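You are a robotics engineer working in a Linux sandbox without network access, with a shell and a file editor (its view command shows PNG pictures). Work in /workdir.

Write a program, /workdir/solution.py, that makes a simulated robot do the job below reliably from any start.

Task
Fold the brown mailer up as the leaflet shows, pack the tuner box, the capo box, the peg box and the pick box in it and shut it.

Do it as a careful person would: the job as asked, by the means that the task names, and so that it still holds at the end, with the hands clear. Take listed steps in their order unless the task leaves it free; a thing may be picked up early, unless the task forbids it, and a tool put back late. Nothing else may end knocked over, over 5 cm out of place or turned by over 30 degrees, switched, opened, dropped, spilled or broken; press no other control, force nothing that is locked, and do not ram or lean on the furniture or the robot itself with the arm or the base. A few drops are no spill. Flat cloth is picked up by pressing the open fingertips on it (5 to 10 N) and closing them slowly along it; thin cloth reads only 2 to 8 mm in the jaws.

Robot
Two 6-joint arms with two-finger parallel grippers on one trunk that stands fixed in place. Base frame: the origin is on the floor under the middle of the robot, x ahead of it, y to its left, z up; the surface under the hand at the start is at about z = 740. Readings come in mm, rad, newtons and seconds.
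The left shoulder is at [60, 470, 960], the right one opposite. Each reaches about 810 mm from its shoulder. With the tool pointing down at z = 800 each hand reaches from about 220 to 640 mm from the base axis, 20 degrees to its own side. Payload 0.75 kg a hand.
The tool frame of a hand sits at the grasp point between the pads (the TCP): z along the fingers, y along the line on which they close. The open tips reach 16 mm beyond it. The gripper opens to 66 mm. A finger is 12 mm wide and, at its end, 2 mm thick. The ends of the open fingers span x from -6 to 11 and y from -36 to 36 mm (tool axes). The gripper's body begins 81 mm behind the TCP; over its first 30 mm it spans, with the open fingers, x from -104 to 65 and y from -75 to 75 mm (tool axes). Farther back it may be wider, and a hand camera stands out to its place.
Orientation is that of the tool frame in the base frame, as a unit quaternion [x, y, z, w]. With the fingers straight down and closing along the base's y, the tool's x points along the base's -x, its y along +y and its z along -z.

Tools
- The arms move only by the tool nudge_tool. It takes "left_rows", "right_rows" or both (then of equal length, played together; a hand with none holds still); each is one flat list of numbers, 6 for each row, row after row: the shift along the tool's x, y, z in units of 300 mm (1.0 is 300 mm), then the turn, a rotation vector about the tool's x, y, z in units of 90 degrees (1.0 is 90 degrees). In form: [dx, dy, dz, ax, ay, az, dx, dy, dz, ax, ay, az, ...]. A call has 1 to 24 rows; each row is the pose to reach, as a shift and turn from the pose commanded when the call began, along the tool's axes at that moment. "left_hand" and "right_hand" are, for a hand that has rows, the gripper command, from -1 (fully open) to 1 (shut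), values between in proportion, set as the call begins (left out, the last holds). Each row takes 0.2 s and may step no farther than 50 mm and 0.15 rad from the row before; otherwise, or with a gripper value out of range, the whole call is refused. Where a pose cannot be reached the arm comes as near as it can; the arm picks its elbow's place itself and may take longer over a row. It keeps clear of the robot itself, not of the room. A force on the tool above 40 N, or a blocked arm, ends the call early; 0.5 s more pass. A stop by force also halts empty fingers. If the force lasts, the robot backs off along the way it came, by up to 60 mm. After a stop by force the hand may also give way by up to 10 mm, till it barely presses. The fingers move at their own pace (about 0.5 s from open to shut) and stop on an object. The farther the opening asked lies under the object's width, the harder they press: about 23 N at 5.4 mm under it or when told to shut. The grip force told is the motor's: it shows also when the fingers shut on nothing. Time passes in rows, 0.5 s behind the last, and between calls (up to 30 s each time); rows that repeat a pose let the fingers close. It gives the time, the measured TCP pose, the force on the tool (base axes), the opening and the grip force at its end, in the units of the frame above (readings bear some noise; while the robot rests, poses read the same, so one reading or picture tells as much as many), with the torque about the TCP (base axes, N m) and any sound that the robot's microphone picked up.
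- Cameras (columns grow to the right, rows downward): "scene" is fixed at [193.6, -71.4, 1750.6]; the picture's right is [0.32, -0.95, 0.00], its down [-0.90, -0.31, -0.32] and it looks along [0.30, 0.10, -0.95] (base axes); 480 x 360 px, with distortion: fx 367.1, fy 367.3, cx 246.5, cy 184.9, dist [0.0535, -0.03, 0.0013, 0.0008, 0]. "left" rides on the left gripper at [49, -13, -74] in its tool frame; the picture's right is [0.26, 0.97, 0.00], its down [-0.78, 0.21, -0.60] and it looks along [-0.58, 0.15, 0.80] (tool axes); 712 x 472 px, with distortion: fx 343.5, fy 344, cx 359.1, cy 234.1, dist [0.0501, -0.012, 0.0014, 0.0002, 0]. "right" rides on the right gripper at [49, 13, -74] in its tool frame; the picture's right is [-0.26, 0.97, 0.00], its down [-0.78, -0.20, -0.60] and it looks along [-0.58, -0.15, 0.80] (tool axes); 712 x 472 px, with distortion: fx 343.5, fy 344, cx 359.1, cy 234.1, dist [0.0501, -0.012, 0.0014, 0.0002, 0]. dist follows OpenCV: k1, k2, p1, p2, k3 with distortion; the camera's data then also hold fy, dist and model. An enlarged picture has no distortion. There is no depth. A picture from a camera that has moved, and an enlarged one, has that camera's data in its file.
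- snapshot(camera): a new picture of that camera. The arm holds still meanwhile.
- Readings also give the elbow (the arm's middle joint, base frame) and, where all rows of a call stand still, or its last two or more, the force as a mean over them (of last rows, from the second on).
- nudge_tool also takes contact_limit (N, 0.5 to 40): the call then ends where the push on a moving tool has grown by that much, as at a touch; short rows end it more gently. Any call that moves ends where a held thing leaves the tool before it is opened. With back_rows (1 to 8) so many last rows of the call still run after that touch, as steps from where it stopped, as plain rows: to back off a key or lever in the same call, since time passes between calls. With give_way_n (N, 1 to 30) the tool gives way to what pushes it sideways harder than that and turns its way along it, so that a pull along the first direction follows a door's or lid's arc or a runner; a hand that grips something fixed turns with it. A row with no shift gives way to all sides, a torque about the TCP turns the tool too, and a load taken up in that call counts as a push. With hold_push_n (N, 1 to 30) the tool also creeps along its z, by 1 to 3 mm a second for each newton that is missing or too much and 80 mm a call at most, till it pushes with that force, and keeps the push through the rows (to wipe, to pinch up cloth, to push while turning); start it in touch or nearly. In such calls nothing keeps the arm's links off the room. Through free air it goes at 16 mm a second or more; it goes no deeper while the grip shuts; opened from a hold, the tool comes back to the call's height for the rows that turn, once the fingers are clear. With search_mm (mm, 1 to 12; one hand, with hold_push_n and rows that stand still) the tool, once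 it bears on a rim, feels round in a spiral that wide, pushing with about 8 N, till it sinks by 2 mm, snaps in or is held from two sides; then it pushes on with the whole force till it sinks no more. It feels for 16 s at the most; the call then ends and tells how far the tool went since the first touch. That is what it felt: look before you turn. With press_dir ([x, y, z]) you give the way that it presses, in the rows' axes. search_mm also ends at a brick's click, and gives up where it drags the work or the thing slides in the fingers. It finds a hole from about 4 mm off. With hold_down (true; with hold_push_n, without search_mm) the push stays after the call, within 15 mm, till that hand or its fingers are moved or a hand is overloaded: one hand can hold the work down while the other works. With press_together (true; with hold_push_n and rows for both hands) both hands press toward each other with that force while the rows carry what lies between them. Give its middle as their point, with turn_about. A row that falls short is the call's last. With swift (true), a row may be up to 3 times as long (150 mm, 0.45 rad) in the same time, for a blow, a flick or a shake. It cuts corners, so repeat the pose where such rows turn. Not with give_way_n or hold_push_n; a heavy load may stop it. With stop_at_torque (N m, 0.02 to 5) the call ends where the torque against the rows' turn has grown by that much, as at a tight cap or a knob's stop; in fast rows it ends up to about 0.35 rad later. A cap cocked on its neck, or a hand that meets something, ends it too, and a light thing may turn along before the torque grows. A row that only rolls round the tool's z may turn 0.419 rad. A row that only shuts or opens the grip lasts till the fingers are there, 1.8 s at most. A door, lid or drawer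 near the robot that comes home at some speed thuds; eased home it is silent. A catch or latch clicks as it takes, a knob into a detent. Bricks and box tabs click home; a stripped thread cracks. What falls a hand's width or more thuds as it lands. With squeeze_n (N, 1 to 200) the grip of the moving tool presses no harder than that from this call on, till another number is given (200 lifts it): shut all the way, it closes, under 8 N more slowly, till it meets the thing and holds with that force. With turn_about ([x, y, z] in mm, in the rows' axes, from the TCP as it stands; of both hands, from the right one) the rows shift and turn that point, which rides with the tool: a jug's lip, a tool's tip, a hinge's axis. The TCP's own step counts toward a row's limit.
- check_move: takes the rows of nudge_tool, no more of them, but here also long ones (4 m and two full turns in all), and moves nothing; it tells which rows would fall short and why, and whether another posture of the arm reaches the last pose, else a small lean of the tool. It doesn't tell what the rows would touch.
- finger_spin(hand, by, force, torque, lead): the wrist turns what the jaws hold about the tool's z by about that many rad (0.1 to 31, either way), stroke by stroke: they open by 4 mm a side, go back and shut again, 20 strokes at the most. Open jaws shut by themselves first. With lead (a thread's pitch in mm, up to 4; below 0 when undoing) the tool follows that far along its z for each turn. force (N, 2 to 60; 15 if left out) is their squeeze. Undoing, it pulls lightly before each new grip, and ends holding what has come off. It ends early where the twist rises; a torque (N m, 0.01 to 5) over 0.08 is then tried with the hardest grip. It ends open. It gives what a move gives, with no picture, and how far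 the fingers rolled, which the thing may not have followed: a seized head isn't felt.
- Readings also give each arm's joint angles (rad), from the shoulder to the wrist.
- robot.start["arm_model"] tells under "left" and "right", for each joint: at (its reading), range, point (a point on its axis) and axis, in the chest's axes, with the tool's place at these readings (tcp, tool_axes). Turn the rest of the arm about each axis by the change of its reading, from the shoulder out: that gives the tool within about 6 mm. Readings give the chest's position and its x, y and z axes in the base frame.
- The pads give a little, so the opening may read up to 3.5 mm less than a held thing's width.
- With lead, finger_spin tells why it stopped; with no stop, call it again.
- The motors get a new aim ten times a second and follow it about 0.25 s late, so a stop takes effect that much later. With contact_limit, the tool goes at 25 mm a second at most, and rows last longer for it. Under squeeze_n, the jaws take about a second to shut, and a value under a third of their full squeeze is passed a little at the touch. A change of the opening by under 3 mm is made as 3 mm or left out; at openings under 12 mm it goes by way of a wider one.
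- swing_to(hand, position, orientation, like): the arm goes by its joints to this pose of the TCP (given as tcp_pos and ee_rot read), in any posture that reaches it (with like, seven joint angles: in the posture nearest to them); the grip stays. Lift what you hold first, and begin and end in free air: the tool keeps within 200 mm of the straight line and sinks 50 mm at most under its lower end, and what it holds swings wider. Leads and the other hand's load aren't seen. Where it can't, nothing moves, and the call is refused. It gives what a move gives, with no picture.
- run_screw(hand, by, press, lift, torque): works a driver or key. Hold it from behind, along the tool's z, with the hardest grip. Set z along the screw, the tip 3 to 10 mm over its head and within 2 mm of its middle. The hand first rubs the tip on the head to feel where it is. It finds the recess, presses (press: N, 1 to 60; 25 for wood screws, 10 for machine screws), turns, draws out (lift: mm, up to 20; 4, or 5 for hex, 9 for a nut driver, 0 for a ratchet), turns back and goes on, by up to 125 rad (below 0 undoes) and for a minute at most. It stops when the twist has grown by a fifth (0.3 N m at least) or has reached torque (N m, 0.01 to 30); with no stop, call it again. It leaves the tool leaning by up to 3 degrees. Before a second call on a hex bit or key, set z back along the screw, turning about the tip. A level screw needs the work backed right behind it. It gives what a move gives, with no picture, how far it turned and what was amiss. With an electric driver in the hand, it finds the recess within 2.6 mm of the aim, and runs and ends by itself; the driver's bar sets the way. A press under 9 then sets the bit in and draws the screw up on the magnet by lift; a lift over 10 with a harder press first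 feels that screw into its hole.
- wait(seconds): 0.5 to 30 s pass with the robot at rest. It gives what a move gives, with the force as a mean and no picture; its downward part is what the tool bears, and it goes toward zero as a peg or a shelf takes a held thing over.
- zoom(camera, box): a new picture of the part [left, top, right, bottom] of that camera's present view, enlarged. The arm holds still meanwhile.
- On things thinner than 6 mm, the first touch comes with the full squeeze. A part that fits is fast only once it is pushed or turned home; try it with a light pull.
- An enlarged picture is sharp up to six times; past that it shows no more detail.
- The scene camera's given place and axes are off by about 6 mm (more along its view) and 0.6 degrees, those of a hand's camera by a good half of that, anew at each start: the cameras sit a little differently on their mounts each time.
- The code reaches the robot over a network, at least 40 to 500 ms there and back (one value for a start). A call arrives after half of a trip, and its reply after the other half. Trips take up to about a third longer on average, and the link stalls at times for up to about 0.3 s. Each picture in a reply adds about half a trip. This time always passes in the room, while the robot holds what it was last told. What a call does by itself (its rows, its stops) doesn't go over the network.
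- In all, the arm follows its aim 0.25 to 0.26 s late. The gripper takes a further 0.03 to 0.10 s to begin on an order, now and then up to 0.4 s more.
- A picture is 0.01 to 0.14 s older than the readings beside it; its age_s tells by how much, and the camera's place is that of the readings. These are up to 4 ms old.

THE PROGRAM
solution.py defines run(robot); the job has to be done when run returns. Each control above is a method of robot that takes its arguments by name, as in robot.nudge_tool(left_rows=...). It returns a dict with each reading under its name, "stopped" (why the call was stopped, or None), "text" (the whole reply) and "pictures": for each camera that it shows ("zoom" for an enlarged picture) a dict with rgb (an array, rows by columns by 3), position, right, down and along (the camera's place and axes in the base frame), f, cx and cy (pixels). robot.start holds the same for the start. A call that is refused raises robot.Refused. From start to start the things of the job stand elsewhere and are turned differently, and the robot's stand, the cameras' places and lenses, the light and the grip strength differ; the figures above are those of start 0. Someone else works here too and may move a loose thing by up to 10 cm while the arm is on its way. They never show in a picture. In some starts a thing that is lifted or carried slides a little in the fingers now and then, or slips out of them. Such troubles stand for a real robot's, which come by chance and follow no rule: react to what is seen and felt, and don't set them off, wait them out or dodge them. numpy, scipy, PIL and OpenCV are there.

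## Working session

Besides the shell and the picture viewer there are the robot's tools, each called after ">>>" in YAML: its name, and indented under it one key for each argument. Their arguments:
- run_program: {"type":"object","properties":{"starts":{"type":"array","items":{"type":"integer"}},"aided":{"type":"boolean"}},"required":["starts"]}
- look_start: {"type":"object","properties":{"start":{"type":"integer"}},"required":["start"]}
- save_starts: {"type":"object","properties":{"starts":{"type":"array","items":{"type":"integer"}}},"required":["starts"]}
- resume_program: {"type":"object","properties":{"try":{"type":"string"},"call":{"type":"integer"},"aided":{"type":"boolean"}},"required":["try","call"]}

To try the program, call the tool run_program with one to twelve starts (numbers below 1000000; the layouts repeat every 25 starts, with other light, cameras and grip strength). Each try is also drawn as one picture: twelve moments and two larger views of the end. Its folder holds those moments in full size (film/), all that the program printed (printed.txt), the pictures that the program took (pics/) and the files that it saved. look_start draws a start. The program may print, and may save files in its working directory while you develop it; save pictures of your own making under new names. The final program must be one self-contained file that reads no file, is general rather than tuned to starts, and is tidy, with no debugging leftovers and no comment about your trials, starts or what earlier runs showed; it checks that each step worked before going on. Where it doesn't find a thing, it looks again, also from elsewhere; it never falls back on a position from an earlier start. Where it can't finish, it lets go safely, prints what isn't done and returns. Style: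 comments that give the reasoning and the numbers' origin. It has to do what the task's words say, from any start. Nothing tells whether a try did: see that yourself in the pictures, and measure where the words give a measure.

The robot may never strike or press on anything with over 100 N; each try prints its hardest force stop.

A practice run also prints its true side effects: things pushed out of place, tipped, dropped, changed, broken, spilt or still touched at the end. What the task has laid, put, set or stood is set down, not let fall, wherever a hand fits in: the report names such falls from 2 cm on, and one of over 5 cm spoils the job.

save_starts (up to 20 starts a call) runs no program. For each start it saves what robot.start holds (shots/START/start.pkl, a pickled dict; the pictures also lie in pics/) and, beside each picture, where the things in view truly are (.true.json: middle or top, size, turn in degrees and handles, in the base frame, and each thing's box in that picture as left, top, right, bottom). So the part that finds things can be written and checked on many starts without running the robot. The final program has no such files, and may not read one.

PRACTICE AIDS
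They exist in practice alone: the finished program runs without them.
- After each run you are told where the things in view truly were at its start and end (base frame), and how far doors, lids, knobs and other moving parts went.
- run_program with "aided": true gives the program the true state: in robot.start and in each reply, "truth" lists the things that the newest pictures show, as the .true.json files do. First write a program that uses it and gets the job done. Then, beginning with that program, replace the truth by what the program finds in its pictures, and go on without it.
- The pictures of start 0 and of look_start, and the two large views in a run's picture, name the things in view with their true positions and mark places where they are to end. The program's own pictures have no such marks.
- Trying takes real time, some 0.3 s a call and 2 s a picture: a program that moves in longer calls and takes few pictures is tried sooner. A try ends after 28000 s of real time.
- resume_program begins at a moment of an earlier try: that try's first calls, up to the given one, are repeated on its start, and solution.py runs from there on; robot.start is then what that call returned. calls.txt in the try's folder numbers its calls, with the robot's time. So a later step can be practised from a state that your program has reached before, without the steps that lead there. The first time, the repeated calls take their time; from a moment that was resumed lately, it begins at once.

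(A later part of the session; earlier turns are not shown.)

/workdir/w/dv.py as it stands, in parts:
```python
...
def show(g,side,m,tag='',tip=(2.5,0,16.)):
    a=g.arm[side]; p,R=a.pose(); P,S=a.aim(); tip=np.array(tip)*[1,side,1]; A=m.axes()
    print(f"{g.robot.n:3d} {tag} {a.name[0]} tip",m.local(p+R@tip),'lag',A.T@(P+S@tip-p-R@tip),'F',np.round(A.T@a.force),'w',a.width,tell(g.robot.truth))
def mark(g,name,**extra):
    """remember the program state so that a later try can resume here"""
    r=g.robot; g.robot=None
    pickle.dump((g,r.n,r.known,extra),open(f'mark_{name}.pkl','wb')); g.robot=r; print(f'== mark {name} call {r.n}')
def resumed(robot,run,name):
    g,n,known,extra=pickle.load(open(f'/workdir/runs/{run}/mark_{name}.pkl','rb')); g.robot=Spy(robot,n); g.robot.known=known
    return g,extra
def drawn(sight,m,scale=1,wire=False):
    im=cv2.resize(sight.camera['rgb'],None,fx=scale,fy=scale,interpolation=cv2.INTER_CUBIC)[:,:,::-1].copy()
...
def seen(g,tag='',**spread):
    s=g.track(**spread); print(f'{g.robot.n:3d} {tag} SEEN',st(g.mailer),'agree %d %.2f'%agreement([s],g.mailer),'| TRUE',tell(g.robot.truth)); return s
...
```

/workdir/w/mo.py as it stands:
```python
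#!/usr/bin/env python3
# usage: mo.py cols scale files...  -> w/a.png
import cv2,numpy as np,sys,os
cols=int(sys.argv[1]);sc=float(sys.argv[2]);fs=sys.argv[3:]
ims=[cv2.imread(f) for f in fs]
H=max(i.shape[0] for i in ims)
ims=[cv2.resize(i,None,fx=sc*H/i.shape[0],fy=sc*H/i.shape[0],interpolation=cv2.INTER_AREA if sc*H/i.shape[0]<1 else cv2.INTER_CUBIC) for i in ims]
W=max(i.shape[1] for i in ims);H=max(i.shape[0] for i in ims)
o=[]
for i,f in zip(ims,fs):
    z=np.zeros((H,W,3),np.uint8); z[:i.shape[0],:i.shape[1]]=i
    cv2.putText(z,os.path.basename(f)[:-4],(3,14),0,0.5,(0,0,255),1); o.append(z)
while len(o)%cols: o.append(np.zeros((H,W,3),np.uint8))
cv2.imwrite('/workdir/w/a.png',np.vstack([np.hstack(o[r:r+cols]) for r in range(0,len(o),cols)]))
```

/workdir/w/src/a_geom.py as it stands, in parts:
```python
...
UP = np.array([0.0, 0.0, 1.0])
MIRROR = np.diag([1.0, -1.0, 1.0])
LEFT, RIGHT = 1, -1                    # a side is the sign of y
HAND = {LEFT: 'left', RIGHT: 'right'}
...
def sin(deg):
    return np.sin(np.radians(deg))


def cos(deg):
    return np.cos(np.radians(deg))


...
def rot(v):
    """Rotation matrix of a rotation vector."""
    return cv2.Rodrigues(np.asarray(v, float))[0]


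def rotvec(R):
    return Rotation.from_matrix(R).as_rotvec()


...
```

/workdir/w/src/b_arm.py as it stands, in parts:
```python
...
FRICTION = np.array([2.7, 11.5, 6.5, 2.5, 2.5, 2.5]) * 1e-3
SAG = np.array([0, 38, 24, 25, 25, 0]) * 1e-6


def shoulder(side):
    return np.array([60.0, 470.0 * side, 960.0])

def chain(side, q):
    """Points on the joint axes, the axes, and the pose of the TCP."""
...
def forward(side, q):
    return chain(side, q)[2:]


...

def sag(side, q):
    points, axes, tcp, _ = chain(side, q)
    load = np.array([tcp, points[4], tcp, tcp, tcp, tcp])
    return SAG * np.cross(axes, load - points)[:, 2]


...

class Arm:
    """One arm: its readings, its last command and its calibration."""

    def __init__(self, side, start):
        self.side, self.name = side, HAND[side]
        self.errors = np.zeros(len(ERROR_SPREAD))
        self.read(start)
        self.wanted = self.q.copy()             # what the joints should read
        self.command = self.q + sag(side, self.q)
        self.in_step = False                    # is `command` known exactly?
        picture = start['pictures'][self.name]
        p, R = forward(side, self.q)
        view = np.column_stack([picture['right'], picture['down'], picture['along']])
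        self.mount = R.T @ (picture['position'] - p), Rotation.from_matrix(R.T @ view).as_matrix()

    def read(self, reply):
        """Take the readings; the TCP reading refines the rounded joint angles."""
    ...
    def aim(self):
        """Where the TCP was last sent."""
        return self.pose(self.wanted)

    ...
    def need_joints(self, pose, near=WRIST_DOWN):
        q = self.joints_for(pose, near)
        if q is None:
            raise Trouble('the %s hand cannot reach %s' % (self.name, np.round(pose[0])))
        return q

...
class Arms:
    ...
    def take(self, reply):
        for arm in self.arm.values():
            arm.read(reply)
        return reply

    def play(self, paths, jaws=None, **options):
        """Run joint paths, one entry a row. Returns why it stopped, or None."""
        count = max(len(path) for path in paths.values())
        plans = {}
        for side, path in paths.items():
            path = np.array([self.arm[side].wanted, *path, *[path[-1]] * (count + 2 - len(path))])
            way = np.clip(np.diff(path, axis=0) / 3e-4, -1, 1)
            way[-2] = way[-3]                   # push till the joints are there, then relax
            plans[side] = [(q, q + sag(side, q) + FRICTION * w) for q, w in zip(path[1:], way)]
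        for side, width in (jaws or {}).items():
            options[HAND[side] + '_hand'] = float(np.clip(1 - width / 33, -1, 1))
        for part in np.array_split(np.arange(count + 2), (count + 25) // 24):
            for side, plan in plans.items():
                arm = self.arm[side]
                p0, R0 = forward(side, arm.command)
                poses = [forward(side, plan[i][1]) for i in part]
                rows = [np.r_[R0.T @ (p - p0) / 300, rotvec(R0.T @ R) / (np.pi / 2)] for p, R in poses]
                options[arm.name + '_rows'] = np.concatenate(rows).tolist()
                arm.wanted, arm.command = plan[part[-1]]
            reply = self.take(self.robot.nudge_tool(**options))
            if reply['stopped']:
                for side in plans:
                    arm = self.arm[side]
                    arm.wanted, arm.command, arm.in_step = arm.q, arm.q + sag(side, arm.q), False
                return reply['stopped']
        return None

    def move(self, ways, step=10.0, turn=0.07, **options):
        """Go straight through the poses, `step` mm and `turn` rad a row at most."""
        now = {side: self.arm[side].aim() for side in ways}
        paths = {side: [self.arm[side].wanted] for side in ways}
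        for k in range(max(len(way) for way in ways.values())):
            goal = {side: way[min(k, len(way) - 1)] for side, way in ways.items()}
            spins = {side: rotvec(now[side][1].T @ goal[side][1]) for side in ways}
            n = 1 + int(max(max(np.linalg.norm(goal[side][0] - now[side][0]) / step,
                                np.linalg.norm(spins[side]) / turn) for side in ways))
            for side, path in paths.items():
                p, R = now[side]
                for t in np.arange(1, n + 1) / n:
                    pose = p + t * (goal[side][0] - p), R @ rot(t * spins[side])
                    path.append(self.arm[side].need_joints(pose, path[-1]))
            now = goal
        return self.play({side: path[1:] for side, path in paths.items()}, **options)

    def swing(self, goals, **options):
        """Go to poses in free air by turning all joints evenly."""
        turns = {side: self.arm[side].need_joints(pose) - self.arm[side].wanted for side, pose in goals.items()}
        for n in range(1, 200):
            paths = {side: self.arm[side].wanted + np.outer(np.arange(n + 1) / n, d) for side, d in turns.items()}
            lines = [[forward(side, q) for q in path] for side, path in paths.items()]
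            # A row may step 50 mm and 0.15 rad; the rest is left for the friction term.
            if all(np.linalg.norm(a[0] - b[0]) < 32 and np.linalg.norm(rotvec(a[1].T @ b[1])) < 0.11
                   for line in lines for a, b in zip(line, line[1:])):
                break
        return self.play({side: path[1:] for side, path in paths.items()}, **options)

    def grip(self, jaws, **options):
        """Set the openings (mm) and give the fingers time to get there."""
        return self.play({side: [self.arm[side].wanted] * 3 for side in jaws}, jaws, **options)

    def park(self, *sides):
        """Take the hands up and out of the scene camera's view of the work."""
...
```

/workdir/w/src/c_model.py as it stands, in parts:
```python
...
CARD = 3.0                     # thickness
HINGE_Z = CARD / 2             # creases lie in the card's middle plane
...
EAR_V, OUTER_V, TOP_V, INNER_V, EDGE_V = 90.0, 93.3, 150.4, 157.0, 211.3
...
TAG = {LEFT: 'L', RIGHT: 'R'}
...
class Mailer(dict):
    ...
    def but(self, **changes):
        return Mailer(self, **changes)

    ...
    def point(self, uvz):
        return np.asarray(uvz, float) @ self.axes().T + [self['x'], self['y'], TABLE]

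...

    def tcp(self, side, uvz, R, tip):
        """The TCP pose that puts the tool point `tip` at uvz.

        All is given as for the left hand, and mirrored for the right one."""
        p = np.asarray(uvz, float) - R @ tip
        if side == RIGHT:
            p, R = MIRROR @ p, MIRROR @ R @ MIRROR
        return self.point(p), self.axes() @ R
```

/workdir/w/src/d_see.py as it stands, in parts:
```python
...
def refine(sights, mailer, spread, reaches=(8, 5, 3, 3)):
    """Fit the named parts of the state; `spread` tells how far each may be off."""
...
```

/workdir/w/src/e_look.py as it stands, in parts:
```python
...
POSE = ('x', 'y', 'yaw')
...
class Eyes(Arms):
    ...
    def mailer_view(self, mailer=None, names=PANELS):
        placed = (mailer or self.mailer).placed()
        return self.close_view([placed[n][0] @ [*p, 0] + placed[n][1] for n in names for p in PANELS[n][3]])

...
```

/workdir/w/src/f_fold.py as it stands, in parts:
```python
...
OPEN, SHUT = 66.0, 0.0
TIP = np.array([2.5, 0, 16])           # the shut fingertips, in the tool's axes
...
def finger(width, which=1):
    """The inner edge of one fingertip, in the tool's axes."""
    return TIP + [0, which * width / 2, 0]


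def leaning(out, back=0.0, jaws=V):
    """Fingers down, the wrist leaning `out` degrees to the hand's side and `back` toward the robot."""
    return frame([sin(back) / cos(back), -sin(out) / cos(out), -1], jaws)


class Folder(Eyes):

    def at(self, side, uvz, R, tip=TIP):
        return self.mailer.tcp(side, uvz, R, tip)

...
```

>>> resume_program:
  try: "runs/016_start18"
  call: 53

```text
start 18: the program ran to its end; ended at 261 s after 68 calls; force stops 0; side effects: none; picture: runs/020_start18/film.png
truly, at the start (base frame, mm): brown mailer middle [335.0, 63.0, 741.0], turned -85.0 degrees; tuner box middle [410.0, 318.0, 750.0], turned -73.0 degrees; brown mailer inside top [339.0, 63.0, 743.0], turned -85.0 degrees; capo box middle [515.0, 324.0, 749.0], turned -103.0 degrees; peg box middle [667.0, -271.0, 750.0], turned -94.0 degrees; pick box middle [432.0, -187.0, 749.0], turned -87.0 degrees; brown mailer left lid wing middle [491.0, 181.0, 741.0], turned to 0.0 degrees (shut 90.0, open 0.0); brown mailer left back ear middle [406.0, 185.0, 741.0], turned to 0.0 degrees (shut 90.0, open 0.0); brown mailer right wall top middle [349.0, -90.0, 741.0], turned to 0.0 degrees (shut 90.0, open 0.0); brown mailer right inner wall middle [352.0, -121.0, 741.0], turned to 0.0 degrees (shut 90.0, open 0.0); brown mailer right outer wall middle [346.0, -59.0, 741.0], turned to -0.0 degrees (shut 90.0, open 0.0); brown mailer left inner wall middle [317.0, 247.0, 741.0], turned to 0.0 degrees (shut 90.0, open 0.0); brown mailer right front ear middle [263.0, -59.0, 741.0], turned to -0.0 degrees (shut 90.0, open 0.0); brown mailer left wall top middle [320.0, 216.0, 741.0], turned to 0.0 degrees (shut 90.0, open 0.0); brown mailer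 right back ear middle [428.0, -43.0, 741.0], turned to 0.0 degrees (shut 90.0, open 0.0); brown mailer left outer wall middle [323.0, 184.0, 741.0], turned to -0.0 degrees (shut 90.0, open 0.0)
truly, at the end (base frame, mm): brown mailer middle [346.0, 3.0, 742.0], turned -89.0 degrees; tuner box middle [410.0, 318.0, 750.0], turned -73.0 degrees; brown mailer inside top [350.0, 3.0, 743.0], turned -89.0 degrees; capo box middle [515.0, 324.0, 749.0], turned -103.0 degrees; peg box middle [667.0, -271.0, 750.0], turned -94.0 degrees; pick box middle [432.0, -187.0, 749.0], turned -87.0 degrees; brown mailer left inner wall middle [343.0, 188.0, 742.0], turned to 0.0 degrees (shut 90.0, open 0.0); brown mailer right inner wall middle [349.0, -182.0, 742.0], turned to -0.0 degrees (shut 90.0, open 0.0); brown mailer left wall top middle [343.0, 157.0, 742.0], turned to 0.0 degrees (shut 90.0, open 0.0); brown mailer right wall top middle [349.0, -151.0, 742.0], turned to -0.1 degrees (shut 90.0, open 0.0); brown mailer left outer wall middle [344.0, 125.0, 742.0], turned to 0.0 degrees (shut 90.0, open 0.0); brown mailer left front ear middle [261.0, 116.0, 742.0], turned to 0.2 degrees (shut 90.0, open 0.0); brown mailer right front ear middle [265.0, -113.0, 742.0], turned to 0.0 degrees (shut 90.0, open 0.0); brown mailer right outer wall middle [348.0, -119.0, 742.0], turned to 0.0 degrees (shut 90.0, open 0.0); brown mailer left back ear middle [427.0, 119.0, 742.0], turned to 0.3 degrees (shut 90.0, open 0.0); brown mailer right back ear middle [431.0, -110.0, 742.0], turned to 0.0 degrees (shut 90.0, open 0.0)
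truly, parts that move: brown mailer left lid wing turns from 90 (shut) to 0 (open) degrees: 0 at the start, 0 to 0.1 on the way, 0.1 at the end; brown mailer left back ear turns from 90 (shut) to 0 (open) degrees: 0 at the start, 0 to 0.3 on the way, 0.3 at the end; brown mailer right wall top turns from 90 (shut) to 0 (open) degrees: 0 at the start, -0.1 to 0 on the way, -0.1 at the end; brown mailer right inner wall turns from 90 (shut) to 0 (open) degrees: 0 at the start, 0 to 0 on the way, -0 at the end; brown mailer right outer wall turns from 90 (shut) to 0 (open) degrees: -0 at the start, -0 to -0 on the way, 0 at the end; brown mailer left inner wall turns from 90 (shut) to 0 (open) degrees: 0 at the start, 0 to 0 on the way, 0 at the end; brown mailer right front ear turns from 90 (shut) to 0 (open) degrees: -0 at the start, -0 to -0 on the way, 0 at the end; brown mailer left wall top turns from 90 (shut) to 0 (open) degrees: 0 at the start, 0 to 0 on the way, 0 at the end
```

```bash
cd /workdir/w; cat > t1.py <<'E'
from dv import *
log=pickle.load(open('../runs/020_start18/log.pkl','rb'))
D=[];T=[];L=[]
np.set_printoptions(precision=2)
for s,c,q,F,M,tag,ok,w in log:
    if not ok: continue
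    pts,ax,tcp,tool=chain(s,q)
    tau=-(np.cross(ax,tcp-pts)@F/1000+ax@M)
    d=c-q-sag(s,q)
    D.append(d);T.append(tau);L.append(sag(s,q)); print(s,tag,np.round(F),np.round(d*1000),np.round(tau,1))
D=np.array(D);T=np.array(T);L=np.array(L)
for i in range(6):
    A=np.c_[D[:,i],L[:,i],np.ones(len(D))]
    k=np.linalg.lstsq(A,T[:,i],rcond=None)[0]; print(i,k,np.std(T[:,i]-A@k),np.std(T[:,i]))
E
python3 t1.py
```

```text
1 air [-3. -0.  2.] [-3.  2. -3.  4.  3. -6.] [-0.7  0.3 -0.9  0.3 -0.5  0. ]
1 air [-2. -0. -3.] [ 1. -5.  1.  6. -0. -5.] [-0.4 -1.3 -1.   0.3  0.4 -0. ]
1 air [ 1. -1. -1.] [-3. -3. -0. -5. -2.  8.] [ 0.1 -0.2  0.4 -0.1  0.4  0. ]
1 air [-4. -0.  2.] [-2.  0. -4. -1.  0. -4.] [-0.7 -0.2 -1.3  0.4 -0.3 -0.1]
1 air [-2.  1.  0.] [-3. -5.  0.  0. -1. -0.] [-0.1 -0.3 -0.8  0.3  0.1  0. ]
1 on [-3.  5. 12.] [  5.   5.   0.  16.  -5. -16.] [ 0.8  2.7 -0.9  0.3 -0.  -0. ]
1 on [-10.   7.  20.] [ 14.  14. -11.   8.  -8. -20.] [ 0.2  3.7 -2.9  0.8 -0.7 -0.1]
1 on [-2.  1. 15.] [ -0.  14.   5.   9.  -5. -37.] [ 0.6  4.   0.2 -0.4 -0.3 -0.2]
1 on [-7.  6. 28.] [  9.  24.  -3.  14.  -5. -39.] [ 0.9  6.4 -1.4  0.3 -0.5 -0.2]
1 on [-3.  1. 17.] [  4.  13.   5.   7.  -5. -34.] [ 0.3  4.4 -0.  -0.3 -0.3 -0.3]
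1 on [-7.  5. 16.] [  7.   9.  -5.  -0.  -7. -16.] [ 0.5  3.1 -2.   0.4 -0.4 -0.2]
1 on [-10.   4.  19.] [ -0.  15.  -8.   4.  -7. -29.] [-0.2  3.5 -2.9  0.6 -0.8 -0.3]
1 on [-10.   7.  28.] [  8.  22.  -6.  15.  -6. -45.] [ 0.7  6.1 -2.6  0.5 -0.6 -0.3]
1 on [-9.  5. 24.] [  5.  20.  -5.  10.  -6. -42.] [ 0.4  5.2 -2.2  0.3 -0.4 -0.4]
1 on [-3. -0. 14.] [ -2.   9.   4.   4.  -6. -38.] [-0.   3.4 -0.3 -0.3 -0.4 -0.4]
-1 air [-2. -1.  0.] [-1. -0.  2.  1. -3. -2.] [-0.1 -0.2 -0.7  0.  -0.3 -0. ]
-1 air [-0.  1. -0.] [ -1.  -2.   4.  10.  -4. -13.] [-0.3 -0.1 -0.   0.  -0.1  0.1]
-1 air [-0.  1. -2.] [-1. -0.  3. 12.  0. -6.] [-0.3 -0.5 -0.1  0.   0.1  0. ]
-1 air [-1.  0. -3.] [ 2. -0.  2.  8. -5. -9.] [-0.3 -0.9 -0.8  0.1 -0.   0. ]
-1 air [ 4.  2. -2.] [-2.  0.  1. -2.  1. -1.] [ 0.4 -0.   1.5 -0.   0.6  0.1]
-1 on [-5. -6. 12.] [  2.   8.  -4.   9.  -5. -10.] [ 0.4  2.5 -1.4  0.4 -0.8  0. ]
-1 on [-5. -8. 22.] [  4.  20.  -0.   9. -16. -13.] [ 0.6  5.4 -0.5  0.2 -1.5  0. ]
-1 on [-10. -11.  20.] [ 13.  19.  -9.   1. -14.   3.] [ 0.4  3.8 -3.3  0.5 -2.2 -0.1]
-1 on [-16. -14.  28.] [  7.  27. -15.   6. -14. -11.] [ 0.1  5.1 -5.   0.6 -3.  -0.2]
-1 on [-10. -14.  28.] [ 13.  23.  -8.  13. -20. -12.] [ 1.3  6.3 -2.4  0.6 -2.1 -0. ]
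-1 on [-10. -10.  21.] [  9.  16.  -9.  -2. -13.   0.] [ 0.4  4.2 -2.9  0.3 -2.  -0.2]
-1 on [-4. -6. 19.] [  3.  15.   3.   7. -16. -16.] [ 0.4  5.1  0.1  0.1 -1.2 -0. ]
-1 on [-3. -4. 13.] [  8.   8.   1.  -1. -12.  -2.] [ 0.4  3.2 -0.1 -0.1 -0.9 -0.1]
-1 on [-3. -3. 14.] [ -1.  15.  -2.   4. -12. -12.] [-0.1  3.8  0.2 -0.1 -1.  -0. ]
-1 on [-5. -5. 12.] [ 4. 10. -5. -6. -6.  3.] [ 0.1  2.6 -1.3  0.1 -1.2 -0.1]
1 air [-4.  3.  0.] [-2.  1. -3.  5. -1. -3.] [ 0.3 -0.4 -1.3  0.4 -0.4  0. ]
1 air [-3.  2. -0.] [-2.  4. -7.  4.  3. -9.] [-0.  -0.8 -1.5  0.3 -0.6 -0. ]
1 air [ 4. -1. -2.] [-0. -2. -8. -1.  7. -0.] [ 0.4 -0.4  0.8 -0.   0.7  0. ]
1 air [ 4. -2. -3.] [-2. -5. -5.  3.  4.  1.] [ 0.4 -0.8  0.9 -0.1  0.8 -0. ]
1 air [-3.  2.  1.] [ 2.  3. -2.  7. -1. -3.] [-0.3 -0.1 -1.   0.1 -0.8  0. ]
1 on [-4.  1.  2.] [-1.  2.  5.  1. -7. -3.] [-0.4  0.5 -0.7 -0.  -0.5 -0.1]
1 on [-11.   4.   8.] [ -8.  14.   0.   7. -13. -12.] [-1.4  1.5 -2.5  0.2 -2.1  0. ]
1 on [-7.  1.  3.] [ -7.   4.   5.   2. -11.  -7.] [-1.3  0.1 -1.7  0.  -1.2 -0.1]
1 on [ 7. -3.  3.] [ -2.  -3.  18.  -0. -13.  -5.] [ 0.6  2.7  3.3 -0.6  1.   0. ]
1 on [-13.   6.   8.] [ -0.  13.  -2.   3. -14.  -5.] [-1.   1.5 -3.   0.3 -2.4 -0.1]
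1 on [-7.  3.  6.] [ -5.   9.   6.   5. -15. -11.] [-0.9  1.7 -1.2  0.1 -1.4  0. ]
1 on [ 1. -0.  2.] [  2.   2.   8.   2. -15.  -0.] [ 0.1  1.1  0.7 -0.1 -0.   0. ]
1 on [ 7. -3.  1.] [  1.  -0.  17.   1. -14.  -3.] [ 0.7  2.1  3.1 -0.5  1.1  0. ]
1 on [ 4. -2.  6.] [  2.   6.  14.   0. -15.  -5.] [-0.1  3.5  2.8 -0.6  0.2  0. ]
1 on [-6.  1.  4.] [-2.  7. -5. -5. -1.  4.] [-1.1  0.7 -1.2 -0.1 -1.  -0.1]
-1 air [0. 0. 1.] [-3.  3.  5.  9. -3. -6.] [-0.1  0.7  0.5 -0.1 -0.1  0.1]
-1 air [-2. -1.  1.] [-1.  4. -1.  8.  2. -8.] [-0.4  0.4 -0.2  0.  -0.2  0. ]
-1 air [ 0.  0. -2.] [-0. -9. -3. -6. -1.  2.] [ 0.2 -1.4 -0.7  0.1  0.  -0. ]
-1 air [-1. -2.  0.] [ 2.  5. -8. -6. -1.  7.] [ 0.  -0.2 -0.7  0.  -0.4 -0.1]
-1 air [ 0.  0. -0.] [ 2.  3. -1.  3. -2. -4.] [-0.1 -0.4 -0.2  0.  -0.2 -0. ]
-1 on [-1. -0.  2.] [ 0.  6. -2. -6.  0.  5.] [-0.4  1.3  0.5 -0.1 -0.2  0. ]
-1 on [1. 2. 2.] [ 1. 10.  0. -6. -1.  3.] [-0.   1.8  1.3 -0.2  0.   0.1]
-1 on [-5. -5.  4.] [ -3.  17. -12. -13.   4.   9.] [-1.   1.  -0.9  0.  -0.8 -0.1]
-1 on [4. 4. 0.] [ 0.  5.  5. -7. -1.  2.] [ 0.9  1.4  2.  -0.3  0.7  0. ]
-1 on [-6. -8.  4.] [ -1.  14. -12. -15.   4.  12.] [-1.   0.8 -1.6  0.2 -1.1 -0. ]
-1 on [3. 2. 2.] [-1.  8.  6. -4.  0. -1.] [ 0.7  1.7  1.7 -0.2  0.4  0.1]
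-1 on [4. 5. 2.] [  1.   7.   8. -10.  -2.   1.] [ 0.8  2.1  2.5 -0.4  0.6  0. ]
-1 on [-5. -6.  4.] [-1.  9. -6. -9.  5.  4.] [-0.5  0.8 -1.2  0.1 -0.8 -0. ]
-1 on [2. 2. 2.] [ 2. 10.  5. -2. -3. -1.] [ 0.4  1.5  1.4 -0.2  0.2  0.1]
-1 on [-5. -4.  2.] [ -3.  11.  -7. -14.   3.   8.] [-1.4  0.3 -1.2  0.  -0.8 -0.1]
0 [81.48  0.   -0.1 ] 0.48786527064358853 0.6097971012456025
1 [200.48 141.27   2.36] 1.0171191429999356 2.078914658019207
2 [ 178.3  -218.75   -1.62] 0.9396340442684631 1.6336747003563499
3 [   7.64 -189.74    0.3 ] 0.2711396791143631 0.30052266097033253
4 [64.23 43.07 -0.22] 0.7356193789397303 0.8474527505294265
5 [ 6.06  0.   -0.01] 0.07741934149365814 0.1101873453079706
```

```bash
cd /workdir/w; cat > t1.py <<'E'
from dv import *
log=pickle.load(open('../runs/020_start18/log.pkl','rb'))
np.set_printoptions(precision=2)
for mode in ('full','force',0.1,0.3,1,'three'):
    A=[];Y=[]
    for s,c,q,F,M,tag,ok,w in log:
        pts,ax,tcp,tool=chain(s,q)
        Jv=np.cross(ax,tcp-pts)/1000
        if mode=='full': P=np.linalg.inv(np.c_[Jv,ax])[:3]
        elif mode=='force': P=np.linalg.pinv(Jv)
        elif mode=='three': P=np.c_[np.linalg.inv(Jv[:3]),np.zeros((3,3))]
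        else:
            J=np.c_[Jv,ax*0.1]; P=(np.linalg.inv(J.T@J+ (mode*0.1)**2*np.eye(6))@J.T)[:3]
        d=c-q; sg=sag(s,q)
        A.append(-np.c_[P*d,(P*sg)[:,1:5]]); Y.append(F)
    A=np.vstack(A);Y=np.concatenate(Y)
    k=np.linalg.lstsq(A,Y,rcond=None)[0]; print(mode,k,np.std(Y-A@k),np.std(Y))
E
python3 t1.py
```

```text
full [ 127.78  310.51   67.73  -16.93  -26.58   -7.13 -374.88 -280.29 -465.95 -627.47] 2.8886682802963612 7.956067080854819
force [  97.28  240.93  215.53  296.49  256.06   -0.   -219.78 -297.34  268.32 -913.41] 1.9727986790336978 7.956067080854819
0.1 [ 132.7   310.17   70.7   -19.89  -35.17   -6.45 -391.28 -328.09 -714.9  -856.12] 2.86509862581048 7.956067080854819
0.3 [  124.29   310.85    81.43   -10.33   -34.92    -4.05  -387.13  -328.71 -1626.39 -2105.9 ] 2.7709167312424334 7.956067080854819
1 [  114.33   275.18   235.46   243.26   431.56    20.51  -208.43  -208.96  -260.65 -1906.07] 2.075637484619206 7.956067080854819
three [  74.09  291.45   80.96   -0.      0.      0.   -311.49 -175.89    0.      0.  ] 3.0522218143394135 7.956067080854819
```

```bash
cd /workdir/w; cat > t1.py <<'E'
from dv import *
log=pickle.load(open('../runs/020_start18/log.pkl','rb'))
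np.set_printoptions(precision=2)
import matplotlib; matplotlib.use('Agg'); import matplotlib.pyplot as P
f,a=P.subplots(2,3,figsize=(13,8))
for n,(s,c,q,F,M,tag,ok,w) in enumerate(log):
    pts,ax,tcp,tool=chain(s,q)
    Jv=np.cross(ax,tcp-pts)/1000
    tau=-Jv@F; d=c-q-sag(s,q)
    for i in range(6): a.flat[i].plot(d[i]*1000,tau[i] if i<5 else -ax[5]@M,'o' if tag=='on' else 'x',c='rgbk'[n//15])
for x in a.flat: x.grid()
P.tight_layout();P.savefig('a.png',dpi=75)
E
python3 t1.py
```

```text
Traceback (most recent call last):
  File "/workdir/w/t1.py", line 4, in <module>
    import matplotlib; matplotlib.use('Agg'); import matplotlib.pyplot as P
    ^^^^^^^^^^^^^^^^^
ModuleNotFoundError: No module named 'matplotlib'
```

View /workdir/w/a.png

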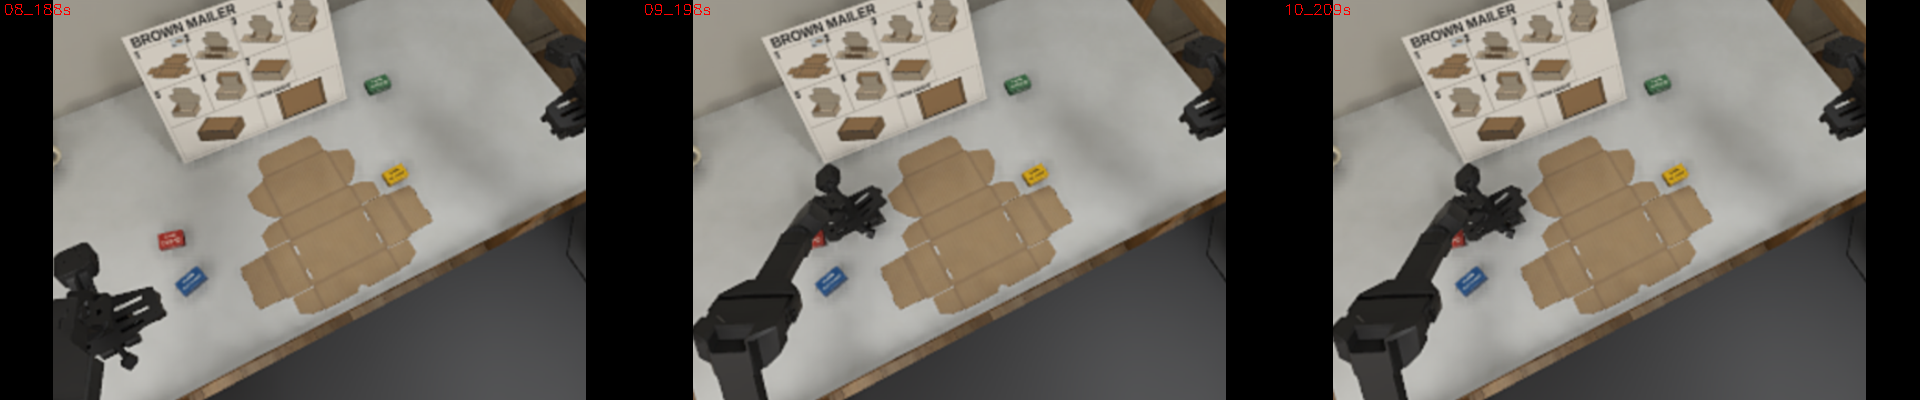

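```bash
cd /workdir/w; cat > t1.py <<'E'
from dv import *
log=pickle.load(open('../runs/020_start18/log.pkl','rb'))
np.set_printoptions(precision=2)
for mode in ('full','force',0.3,0.6,1,2,'three'):
    A=[];Y=[]
    for n,(s,c,q,F,M,tag,ok,w) in enumerate(log):
        if tag!='on': continue
        pts,ax,tcp,tool=chain(s,q)
        Jv=np.cross(ax,tcp-pts)/1000
        if mode=='full': P=np.linalg.inv(np.c_[Jv,ax])[:3]
        elif mode=='force': P=np.linalg.pinv(Jv)
        elif mode=='three': P=np.c_[np.linalg.inv(Jv[:3]),np.zeros((3,3))]
        else:
            J=np.c_[Jv,ax*0.1]; P=(np.linalg.inv(J.T@J+ np.diag([0,0,0,1,1,1])*(mode*0.1)**2)@J.T)[:3]
        d=c-q; o=np.zeros((3,12)); o[:,n//15*3:n//15*3+3]=np.eye(3)
        A.append(-np.c_[P*d,o]); Y.append(F)
    A=np.vstack(A);Y=np.concatenate(Y)
    k=np.linalg.lstsq(A,Y,rcond=None)[0]; print(mode,k[:6],np.std(Y-A@k),np.std(Y))
E
python3 t1.py
```

```text
full [ 80.44 221.09 105.73  12.26  54.48 -11.11] 1.5751581984442795 9.55993865478923
force [ 61.73 180.27 228.11 283.33 146.25   0.  ] 1.7514373834069266 9.55993865478923
0.3 [ 74.23 209.3  132.87  34.61  99.53  -8.63] 1.552366431375062 9.55993865478923
0.6 [ 57.62 181.   176.63  99.02 266.74  22.78] 1.494048955112603 9.55993865478923
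1 [ 48.61 162.23 217.12 197.46 300.24  90.09] 1.504807764323415 9.55993865478923
2 [ 46.34 170.78 228.48 278.01 194.43 215.84] 1.644522120253521 9.55993865478923
three [ 70.69 192.47 136.75   0.    -0.     0.  ] 1.8860617368642256 9.55993865478923
```

```bash
cd /workdir/w; python3 - <<'E'
import re
s=open('src/b_arm.py').read()
s=s.replace('''SAG = np.array([0, 38, 24, 25, 25, 0]) * 1e-6
''','''SAG = np.array([0, 38, 24, 25, 25, 0]) * 1e-6
# Stiffness of the joints (N mm per rad), from the force read against their lag.
STIFFNESS = np.array([65, 200, 190, 15, 45, 10]) * 1e3
NO_PUSH = np.zeros(3)
''')
s=s.replace('''def sag(side, q):
    points, axes, tcp, _ = chain(side, q)
    load = np.array([tcp, points[4], tcp, tcp, tcp, tcp])
    return SAG * np.cross(axes, load - points)[:, 2]
''','''def lead(side, q, push=NO_PUSH):
    """How far the command has to lead the joints to bear the arm's weight and push (N) with the fingertips."""
    points, axes, tcp, tool = chain(side, q)
    load = np.array([tcp, points[4], tcp, tcp, tcp, tcp])
    return (SAG * np.cross(axes, load - points)[:, 2]
            + np.cross(axes, tcp + 16 * tool[:, 2] - points) @ push / STIFFNESS)
''')
s=s.replace('''        self.command = self.q + sag(side, self.q)
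''','''        self.push = NO_PUSH
        self.command = self.q + lead(side, self.q)
''')
a=s.index('    def play(self'); b=s.index('    def swing(self')
s=s[:a]+'''    def play(self, paths, jaws=None, **options):
        """Run paths of (joints, push), one entry a row. Returns why it stopped, or None."""
        count = max(len(path) for path in paths.values())
        plans = {}
        for side, path in paths.items():
            path = [(self.arm[side].wanted, self.arm[side].push), *path, *[path[-1]] * (count + 2 - len(path))]
            aims = np.array([q + lead(side, q, push) for q, push in path])
            way = np.clip(np.diff(aims, axis=0) / 3e-4, -1, 1)
            way[-2] = way[-3]                   # push till the joints are there, then relax
            plans[side] = [(*step, aim + FRICTION * w) for step, aim, w in zip(path[1:], aims[1:], way)]
        for side, width in (jaws or {}).items():
            options[HAND[side] + '_hand'] = float(np.clip(1 - width / 33, -1, 1))
        for part in np.array_split(np.arange(count + 2), (count + 25) // 24):
            for side, plan in plans.items():
                arm = self.arm[side]
                p0, R0 = forward(side, arm.command)
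                poses = [forward(side, plan[i][2]) for i in part]
                rows = [np.r_[R0.T @ (p - p0) / 300, rotvec(R0.T @ R) / (np.pi / 2)] for p, R in poses]
                options[arm.name + '_rows'] = np.concatenate(rows).tolist()
                arm.wanted, arm.push, arm.command = plan[part[-1]]
            reply = self.take(self.robot.nudge_tool(**options))
            if reply['stopped']:
                for side in plans:
                    arm = self.arm[side]
                    arm.wanted, arm.push, arm.in_step = arm.q, NO_PUSH, False
                    arm.command = arm.q + lead(side, arm.q)
                return reply['stopped']
        return None

    def move(self, ways, step=10.0, turn=0.07, **options):
        """Go straight through the poses, `step` mm and `turn` rad a row at most."""
        now = {side: self.arm[side].aim() for side in ways}
        paths = {side: [(self.arm[side].wanted, self.arm[side].push)] for side in ways}
        for k in range(max(len(way) for way in ways.values())):
            goal = {side: Pose(*way[min(k, len(way) - 1)]) for side, way in ways.items()}
            spins = {side: rotvec(now[side].R.T @ goal[side].R) for side in ways}
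            n = 1 + int(max(max(np.linalg.norm(goal[side].p - now[side].p) / step, np.linalg.norm(spins[side]) / turn,
                                np.linalg.norm(goal[side].push - now[side].push) / 6) for side in ways))
            for side, path in paths.items():
                (p, R, push), end = now[side], goal[side]
                for t in np.arange(1, n + 1) / n:
                    pose = p + t * (end.p - p), R @ rot(t * spins[side])
                    path.append((self.arm[side].need_joints(pose, path[-1][0]), push + t * (end.push - push)))
            now = goal
        return self.play({side: path[1:] for side, path in paths.items()}, **options)

'''+s[b:]
s=s.replace("return self.play({side: path[1:] for side, path in paths.items()}, **options)\n\n    def grip","return self.play({side: [(q, NO_PUSH) for q in path[1:]] for side, path in paths.items()}, **options)\n\n    def grip")
s=s.replace("[self.arm[side].wanted] * 3","[(self.arm[side].wanted, self.arm[side].push)] * 3")
s=s.replace("        return self.pose(self.wanted)","        return Pose(*self.pose(self.wanted), self.push)")
s=s.replace("class Arm:\n","Pose = namedtuple('Pose', 'p R push', defaults=[NO_PUSH])\n\n\nclass Arm:\n")
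open('src/b_arm.py','w').write(s)
s=open('src/a_geom.py').read()
s="from collections import namedtuple\n\n"+s
open('src/a_geom.py','w').write(s)
s=open('src/c_model.py').read()
s=s.replace("def tcp(self, side, uvz, R, tip):","def tcp(self, side, uvz, R, tip, push=NO_PUSH):")
s=s.replace("p, R = MIRROR @ p, MIRROR @ R @ MIRROR\n        return self.point(p), self.axes() @ R","p, R, push = MIRROR @ p, MIRROR @ R @ MIRROR, MIRROR @ push\n        return Pose(self.point(p), self.axes() @ R, self.axes() @ push)")
open('src/c_model.py','w').write(s)
s=open('dv.py').read()
s=s.replace("P,S=a.aim();","P,S,_=a.aim();")
s=s.replace("g.robot.known=known\n","g.robot.known=known\n    for a in g.arm.values(): a.__dict__.setdefault('push',NO_PUSH)\n")
open('dv.py','w').write(s)
s=open('src/f_fold.py').read()
a=s.index('    def at(self')
s=s[:a]+'''    def at(self, side, uvz, R, tip=TIP, push=NO_PUSH):
        return self.mailer.tcp(side, uvz, R, tip, np.asarray(push, float))

    def slide(self, goal):
        """Drag the mailer with a fingertip each side; they grip it better than the table does."""
        R = leaning(30)
        self.swing({s: self.at(s, (0, 65, 70), R) for s in HAND}, jaws={s: SHUT for s in HAND})
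        self.move({s: [self.at(s, (0, 65, z), R) for z in (8, CARD - 5)] for s in HAND})
        start, ways = self.mailer, {s: [] for s in HAND}
        for t in np.linspace(0, 1, 6):
            self.mailer = start.but(**{k: start[k] + t * (goal[k] - start[k]) for k in POSE})
            for s in HAND:
                ways[s].append(self.at(s, (0, 65, CARD - 5), R))
        self.move(ways, step=8)
        self.move({s: [self.at(s, (0, 65, z), R) for z in (8, 70)] for s in HAND})

    def track(self, **spread):
        sight = self.mailer_view()
        self.mailer = refine([sight], self.mailer, dict(dict(x=5, y=5, yaw=3), **spread), (12, 8, 5, 3, 3))
        return sight

    def note(self, side, tag='', tip=TIP):
        pass

    def hold(self, side, u, v, out=45, force=15):
        """Pin the mailer down with shut fingertips."""
        R = leaning(out)
        self.swing({side: self.at(side, (u, v, 50), R)}, jaws={side: SHUT})
        self.move({side: [self.at(side, (u, v, z), R, push=-f * UP) for z, f in ((10, 0), (CARD + 1, 0), (CARD + 1, force))]})

    def lift_off(self, side, by=50):
        p, R, _ = self.arm[side].aim()
        self.move({side: [(p, R), (p + 12 * UP, R), (p + by * UP, R)]})

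    def peel(self, side, u, crease, edge, angle, pitch=40):
        """Lift a flat panel by pressing a fingertip on its cut edge and following its arc."""
        R, tip, r = leaning(90 - pitch), finger(OPEN), edge - crease

        def arc(a, radius, force):
            out = np.array([0, cos(a), sin(a)])
            return self.at(side, np.array([u, crease, HINGE_Z]) + radius * out, R, tip, -force * out)

        self.swing({side: self.at(side, (u, edge + 10, 50), R, tip)}, jaws={side: OPEN})
        self.move({side: [self.at(side, (u, edge + v, z), R, tip, -f * UP) for v, z, f in ((5, 10, 0), (4, 2, 0), (4, 2, 3))]}, step=5)
        self.note(side, 'down', tip)
        self.move({side: [self.at(side, (u, edge + v, 2), R, tip, -UP - f * V) for v, f in ((4, 0), (0, 6), (0, 10))]}, step=2)
        self.note(side, 'edge', tip)
        self.move({side: [arc(a, r, 9) for a in np.linspace(0, angle, 12)[1:]]})
        self.note(side, 'up', tip)
        self.move({side: [arc(angle, r, 0), arc(angle, r + 12, 0)]})
        self.note(side, 'off', tip)


'''
open('src/f_fold.py','w').write(s)
E
grep -n "sag(" src/*.py
cat > ../solution.py <<'E'
import sys
sys.path.insert(0,'/workdir/w')
from dv import *
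def run(robot):
    g,_=resumed(robot,'016_start18','flat')
    for s in (LEFT,RIGHT):
        g.hold(-s,0,-118,50); g.note(-s,'hold'); g.peel(s,0,INNER_V-1,EDGE_V,55); g.note(-s,'hold'); g.lift_off(-s); g.park(); seen(g,**{'inner'+TAG[s]:20})
    for e,n in ((-1,'frontearL'),(1,'backearL')):
        g.hold(RIGHT,e*82,30); g.note(RIGHT,'hold'); g.peel(LEFT,e*80,EAR_V,140.2,60); g.lift_off(RIGHT); g.park(); seen(g,**{n:20})
    mark(g,'peeled')
E
```

```text
(no output)
```

>>> resume_program:
  try: "runs/016_start18"
  call: 53
  aided: true

```text
start 18: the program ran to its end; ended at 252 s after 40 calls; force stops 0; side effects: none; picture: runs/021_start18/film.png
truly, at the start (base frame, mm): brown mailer middle [335.0, 63.0, 741.0], turned -85.0 degrees; tuner box middle [410.0, 318.0, 750.0], turned -73.0 degrees; brown mailer inside top [339.0, 63.0, 743.0], turned -85.0 degrees; capo box middle [515.0, 324.0, 749.0], turned -103.0 degrees; peg box middle [667.0, -271.0, 750.0], turned -94.0 degrees; pick box middle [432.0, -187.0, 749.0], turned -87.0 degrees; brown mailer left lid wing middle [491.0, 181.0, 741.0], turned to 0.0 degrees (shut 90.0, open 0.0); brown mailer left back ear middle [406.0, 185.0, 741.0], turned to 0.0 degrees (shut 90.0, open 0.0); brown mailer right wall top middle [349.0, -90.0, 741.0], turned to 0.0 degrees (shut 90.0, open 0.0); brown mailer right inner wall middle [352.0, -121.0, 741.0], turned to 0.0 degrees (shut 90.0, open 0.0); brown mailer right outer wall middle [346.0, -59.0, 741.0], turned to -0.0 degrees (shut 90.0, open 0.0); brown mailer left inner wall middle [317.0, 247.0, 741.0], turned to 0.0 degrees (shut 90.0, open 0.0); brown mailer right front ear middle [263.0, -59.0, 741.0], turned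 to -0.0 degrees (shut 90.0, open 0.0); brown mailer left wall top middle [320.0, 216.0, 741.0], turned to 0.0 degrees (shut 90.0, open 0.0); brown mailer right back ear middle [428.0, -43.0, 741.0], turned to 0.0 degrees (shut 90.0, open 0.0); brown mailer left outer wall middle [323.0, 184.0, 741.0], turned to -0.0 degrees (shut 90.0, open 0.0)
truly, at the end (base frame, mm): brown mailer middle [398.0, 206.0, 754.0], turned -92.0 degrees; tuner box middle [409.0, 315.0, 750.0], turned -73.0 degrees; brown mailer inside top [402.0, 206.0, 756.0], turned -92.0 degrees; capo box middle [515.0, 324.0, 749.0], turned -103.0 degrees; peg box middle [667.0, -271.0, 750.0], turned -94.0 degrees; pick box middle [434.0, -185.0, 749.0], turned -86.0 degrees; brown mailer left front ear middle [320.0, 323.0, 767.0], turned to 0.4 degrees (shut 90.0, open 0.0); brown mailer left inner wall middle [405.0, 391.0, 770.0], turned to -0.1 degrees (shut 90.0, open 0.0); brown mailer left wall top middle [404.0, 359.0, 768.0], turned to -0.5 degrees (shut 90.0, open 0.0); brown mailer left outer wall middle [402.0, 328.0, 765.0], turned to -0.8 degrees (shut 90.0, open 0.0); brown mailer front wall middle [314.0, 209.0, 756.0], turned to -0.1 degrees (shut 90.0, open 0.0); brown mailer left back ear middle [485.0, 317.0, 764.0], turned to 0.5 degrees (shut 90.0, open 0.0); brown mailer back wall middle [482.0, 203.0, 753.0], turned to 0.8 degrees (shut 90.0, open 0.0); brown mailer left lid wing middle [569.0, 302.0, 763.0], turned to 0.8 degrees (shut 90.0, open 0.0); brown mailer right front ear middle [311.0, 95.0, 746.0], turned to 1.3 degrees (shut 90.0, open 0.0); brown mailer right outer wall middle [393.0, 85.0, 744.0], turned to 2.8 degrees (shut 90.0, open 0.0)
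truly, parts that move: brown mailer left lid wing turns from 90 (shut) to 0 (open) degrees: 0 at the start, 0 to 0.8 on the way, 0.8 at the end; brown mailer left back ear turns from 90 (shut) to 0 (open) degrees: 0 at the start, 0 to 0.5 on the way, 0.5 at the end; brown mailer right wall top turns from 90 (shut) to 0 (open) degrees: 0 at the start, -1.3 to 1.3 on the way, 1.2 at the end; brown mailer right inner wall turns from 90 (shut) to 0 (open) degrees: 0 at the start, -0.3 to 1.3 on the way, 1.2 at the end; brown mailer right outer wall turns from 90 (shut) to 0 (open) degrees: -0 at the start, -1.5 to 15.4 on the way, 2.8 at the end; brown mailer left inner wall turns from 90 (shut) to 0 (open) degrees: 0 at the start, -0.4 to 1.4 on the way, -0.1 at the end; brown mailer right front ear turns from 90 (shut) to 0 (open) degrees: -0 at the start, -3.2 to 7.4 on the way, 1.3 at the end; brown mailer left wall top turns from 90 (shut) to 0 (open) degrees: 0 at the start, -0.5 to 1.3 on the way, -0.5 at the end
 @346,3,1
 60 hold r tip [ -1.3 115.8   2. ] lag [1.3 2.2 2. ] F [ 3.  5. 20.] w 0.0  @346,3,1
 63  SEEN x=342.4 y=7.1 yaw=-1.8 agree 333 0.03 | TRUE  @381,-83,5 z753 tilt5
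 65 hold l tip [  -3.3 -119.7    6.7] lag [ 3.3  1.7 -2.7] F [-1. -1. 23.] w 0.0 front=10 frontearL=2 outerL=3 @379,-84,5 z753 tilt10
 67 down r tip [   0.5 -216.7    4.4] lag [-0.5  1.4 -2.4] F [-1. -4. 14.] w 63.6 front=10 frontearL=2 frontearR=-3 outerL=3 @379,-84,4 z753 tilt10
 68 edge r tip [   4.5 -214.8    6.5] lag [-4.5  3.5 -4.5] F [ -2. -19.   7.] w 65.9 front=10 frontearL=2 frontearR=-3 outerL=3 @381,-82,5 z753 tilt10
 69 up r tip [  -0.  -213.1   20.1] lag [ 0.  25.4 26.7] F [  4. -10. -21.] w 65.9 front=8 frontearL=2 outerL=4 outerR=15 @380,-83,4 z752 tilt8
 70 off r tip [  -0.9 -194.4   54.6] lag [ 0.9 -0.2  2. ] F [ 0.  1. -2.] w 65.5 front=10 frontearL=2 outerL=4 @380,-83,4 z753 tilt10
 70 hold l tip [  -2.6 -118.3    6.6] lag [ 2.6  0.3 -2.6] F [-5.  5. 28.] w 0.0 front=10 frontearL=2 outerL=4 @380,-83,4 z753 tilt10
  !! call 72 heard: thud
 73  SEEN x=347.7 y=7.6 yaw=-0.4 agree 333 0.05 | TRUE outerR=2 @407,234,0 z756 tilt6
 75 hold r tip [-83.3 -32.9   0.4] lag [1.3 2.9 3.6] F [ 1.  3. 19.] w 0.0 outerR=2 @407,234,0 z756 tilt6
 77 down l tip [-80.9 145.2   1.9] lag [ 0.9 -1.   0.1] F [-3.  3.  9.] w 64.0 outerR=2 @407,234,0 z756 tilt6
 78 edge l tip [-87.1 124.4   9.6] lag [ 7.1 15.8 -7.6] F [-1.  1. -0.] w 65.5 outerR=2 @407,234,0 z756 tilt6
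 79 up l tip [-87.6 117.2  36. ] lag [ 7.6 -2.1  9. ] F [ 1. -1. -1.] w 65.5 outerR=2 @407,234,0 z756 tilt6
 80 off l tip [-79.8 120.4  54.8] lag [-0.2  0.7  0.6] F [ 1. -1. -1.] w 65.5 outerR=2 @407,234,0 z756 tilt6
 83  SEEN x=351.0 y=6.1 yaw=0.6 agree 333 0.05 | TRUE outerR=2 @407,234,0 z756 tilt6
 85 hold r tip [ 80.8 -32.6   0.1] lag [1.2 2.6 3.9] F [ 3.  4. 20.] w 0.0 outerR=2 @407,234,0 z756 tilt6
 87 down l tip [ 80.7 145.1   5.7] lag [-0.7 -0.9 -3.7] F [-0.  3. 11.] w 63.6 backearR=7 frontearR=7 outerR=8 wingR=3 @408,232,0 z754 tilt8
 88 edge l tip [ 64.4 111.9  11.1] lag [15.6 28.3 -9.1] F [-1. -0.  2.] w 65.5 backearR=2 outerR=3 wingR=2 @398,206,-2 z754 tilt6
 89 up l tip [ 65.3 113.   28.9] lag [14.7  2.1 16.1] F [ 2.  0. -2.] w 65.5 backearR=2 outerR=3 wingR=2 @398,206,-2 z754 tilt6
 90 off l tip [ 77.6 122.3  52.5] lag [ 2.4 -1.2  2.9] F [ 1. -1. -2.] w 65.5 backearR=2 outerR=3 wingR=2 @398,206,-2 z754 tilt6
 93  SEEN x=350.4 y=7.4 yaw=3.2 agree 333 0.04 | TRUE outerR=3 @398,206,-2 z754 tilt6
== mark peeled call 93
```

```bash
cd /workdir/runs/021_start18; head -8 printed.txt; python3 ../../w/mo.py 3 1 film/01* film/02* film/03* film/04* film/05* film/06*
```

```text
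 55 hold r tip [ -1.2 116.6   2. ] lag [1.2 1.4 2. ] F [ 1.  4. 20.] w 0.0  @346,4,1
 57 down l tip [ -1.7 216.3   2.2] lag [ 1.7 -1.  -0.2] F [-3.  1.  8.] w 64.0  @346,4,1
 58 edge l tip [  3.1 209.8   5.6] lag [-3.1  1.5 -3.6] F [ 2. 13. -1.] w 65.9  @346,3,1
 59 up l tip [-11.5 186.8  36.9] lag [11.5  0.9  9.9] F [-0.  1. -2.] w 65.9  @346,3,1
 60 off l tip [ -1.  194.2  54.6] lag [1.  0.4 2. ] F [ 2. -1. -2.] w 65.9  @346,3,1
 60 hold r tip [ -1.3 115.8   2. ] lag [1.3 2.2 2. ] F [ 3.  5. 20.] w 0.0  @346,3,1
 63  SEEN x=342.4 y=7.1 yaw=-1.8 agree 333 0.03 | TRUE  @381,-83,5 z753 tilt5
 65 hold l tip [  -3.3 -119.7    6.7] lag [ 3.3  1.7 -2.7] F [-1. -1. 23.] w 0.0 front=10 frontearL=2 outerL=3 @379,-84,5 z753 tilt10
```

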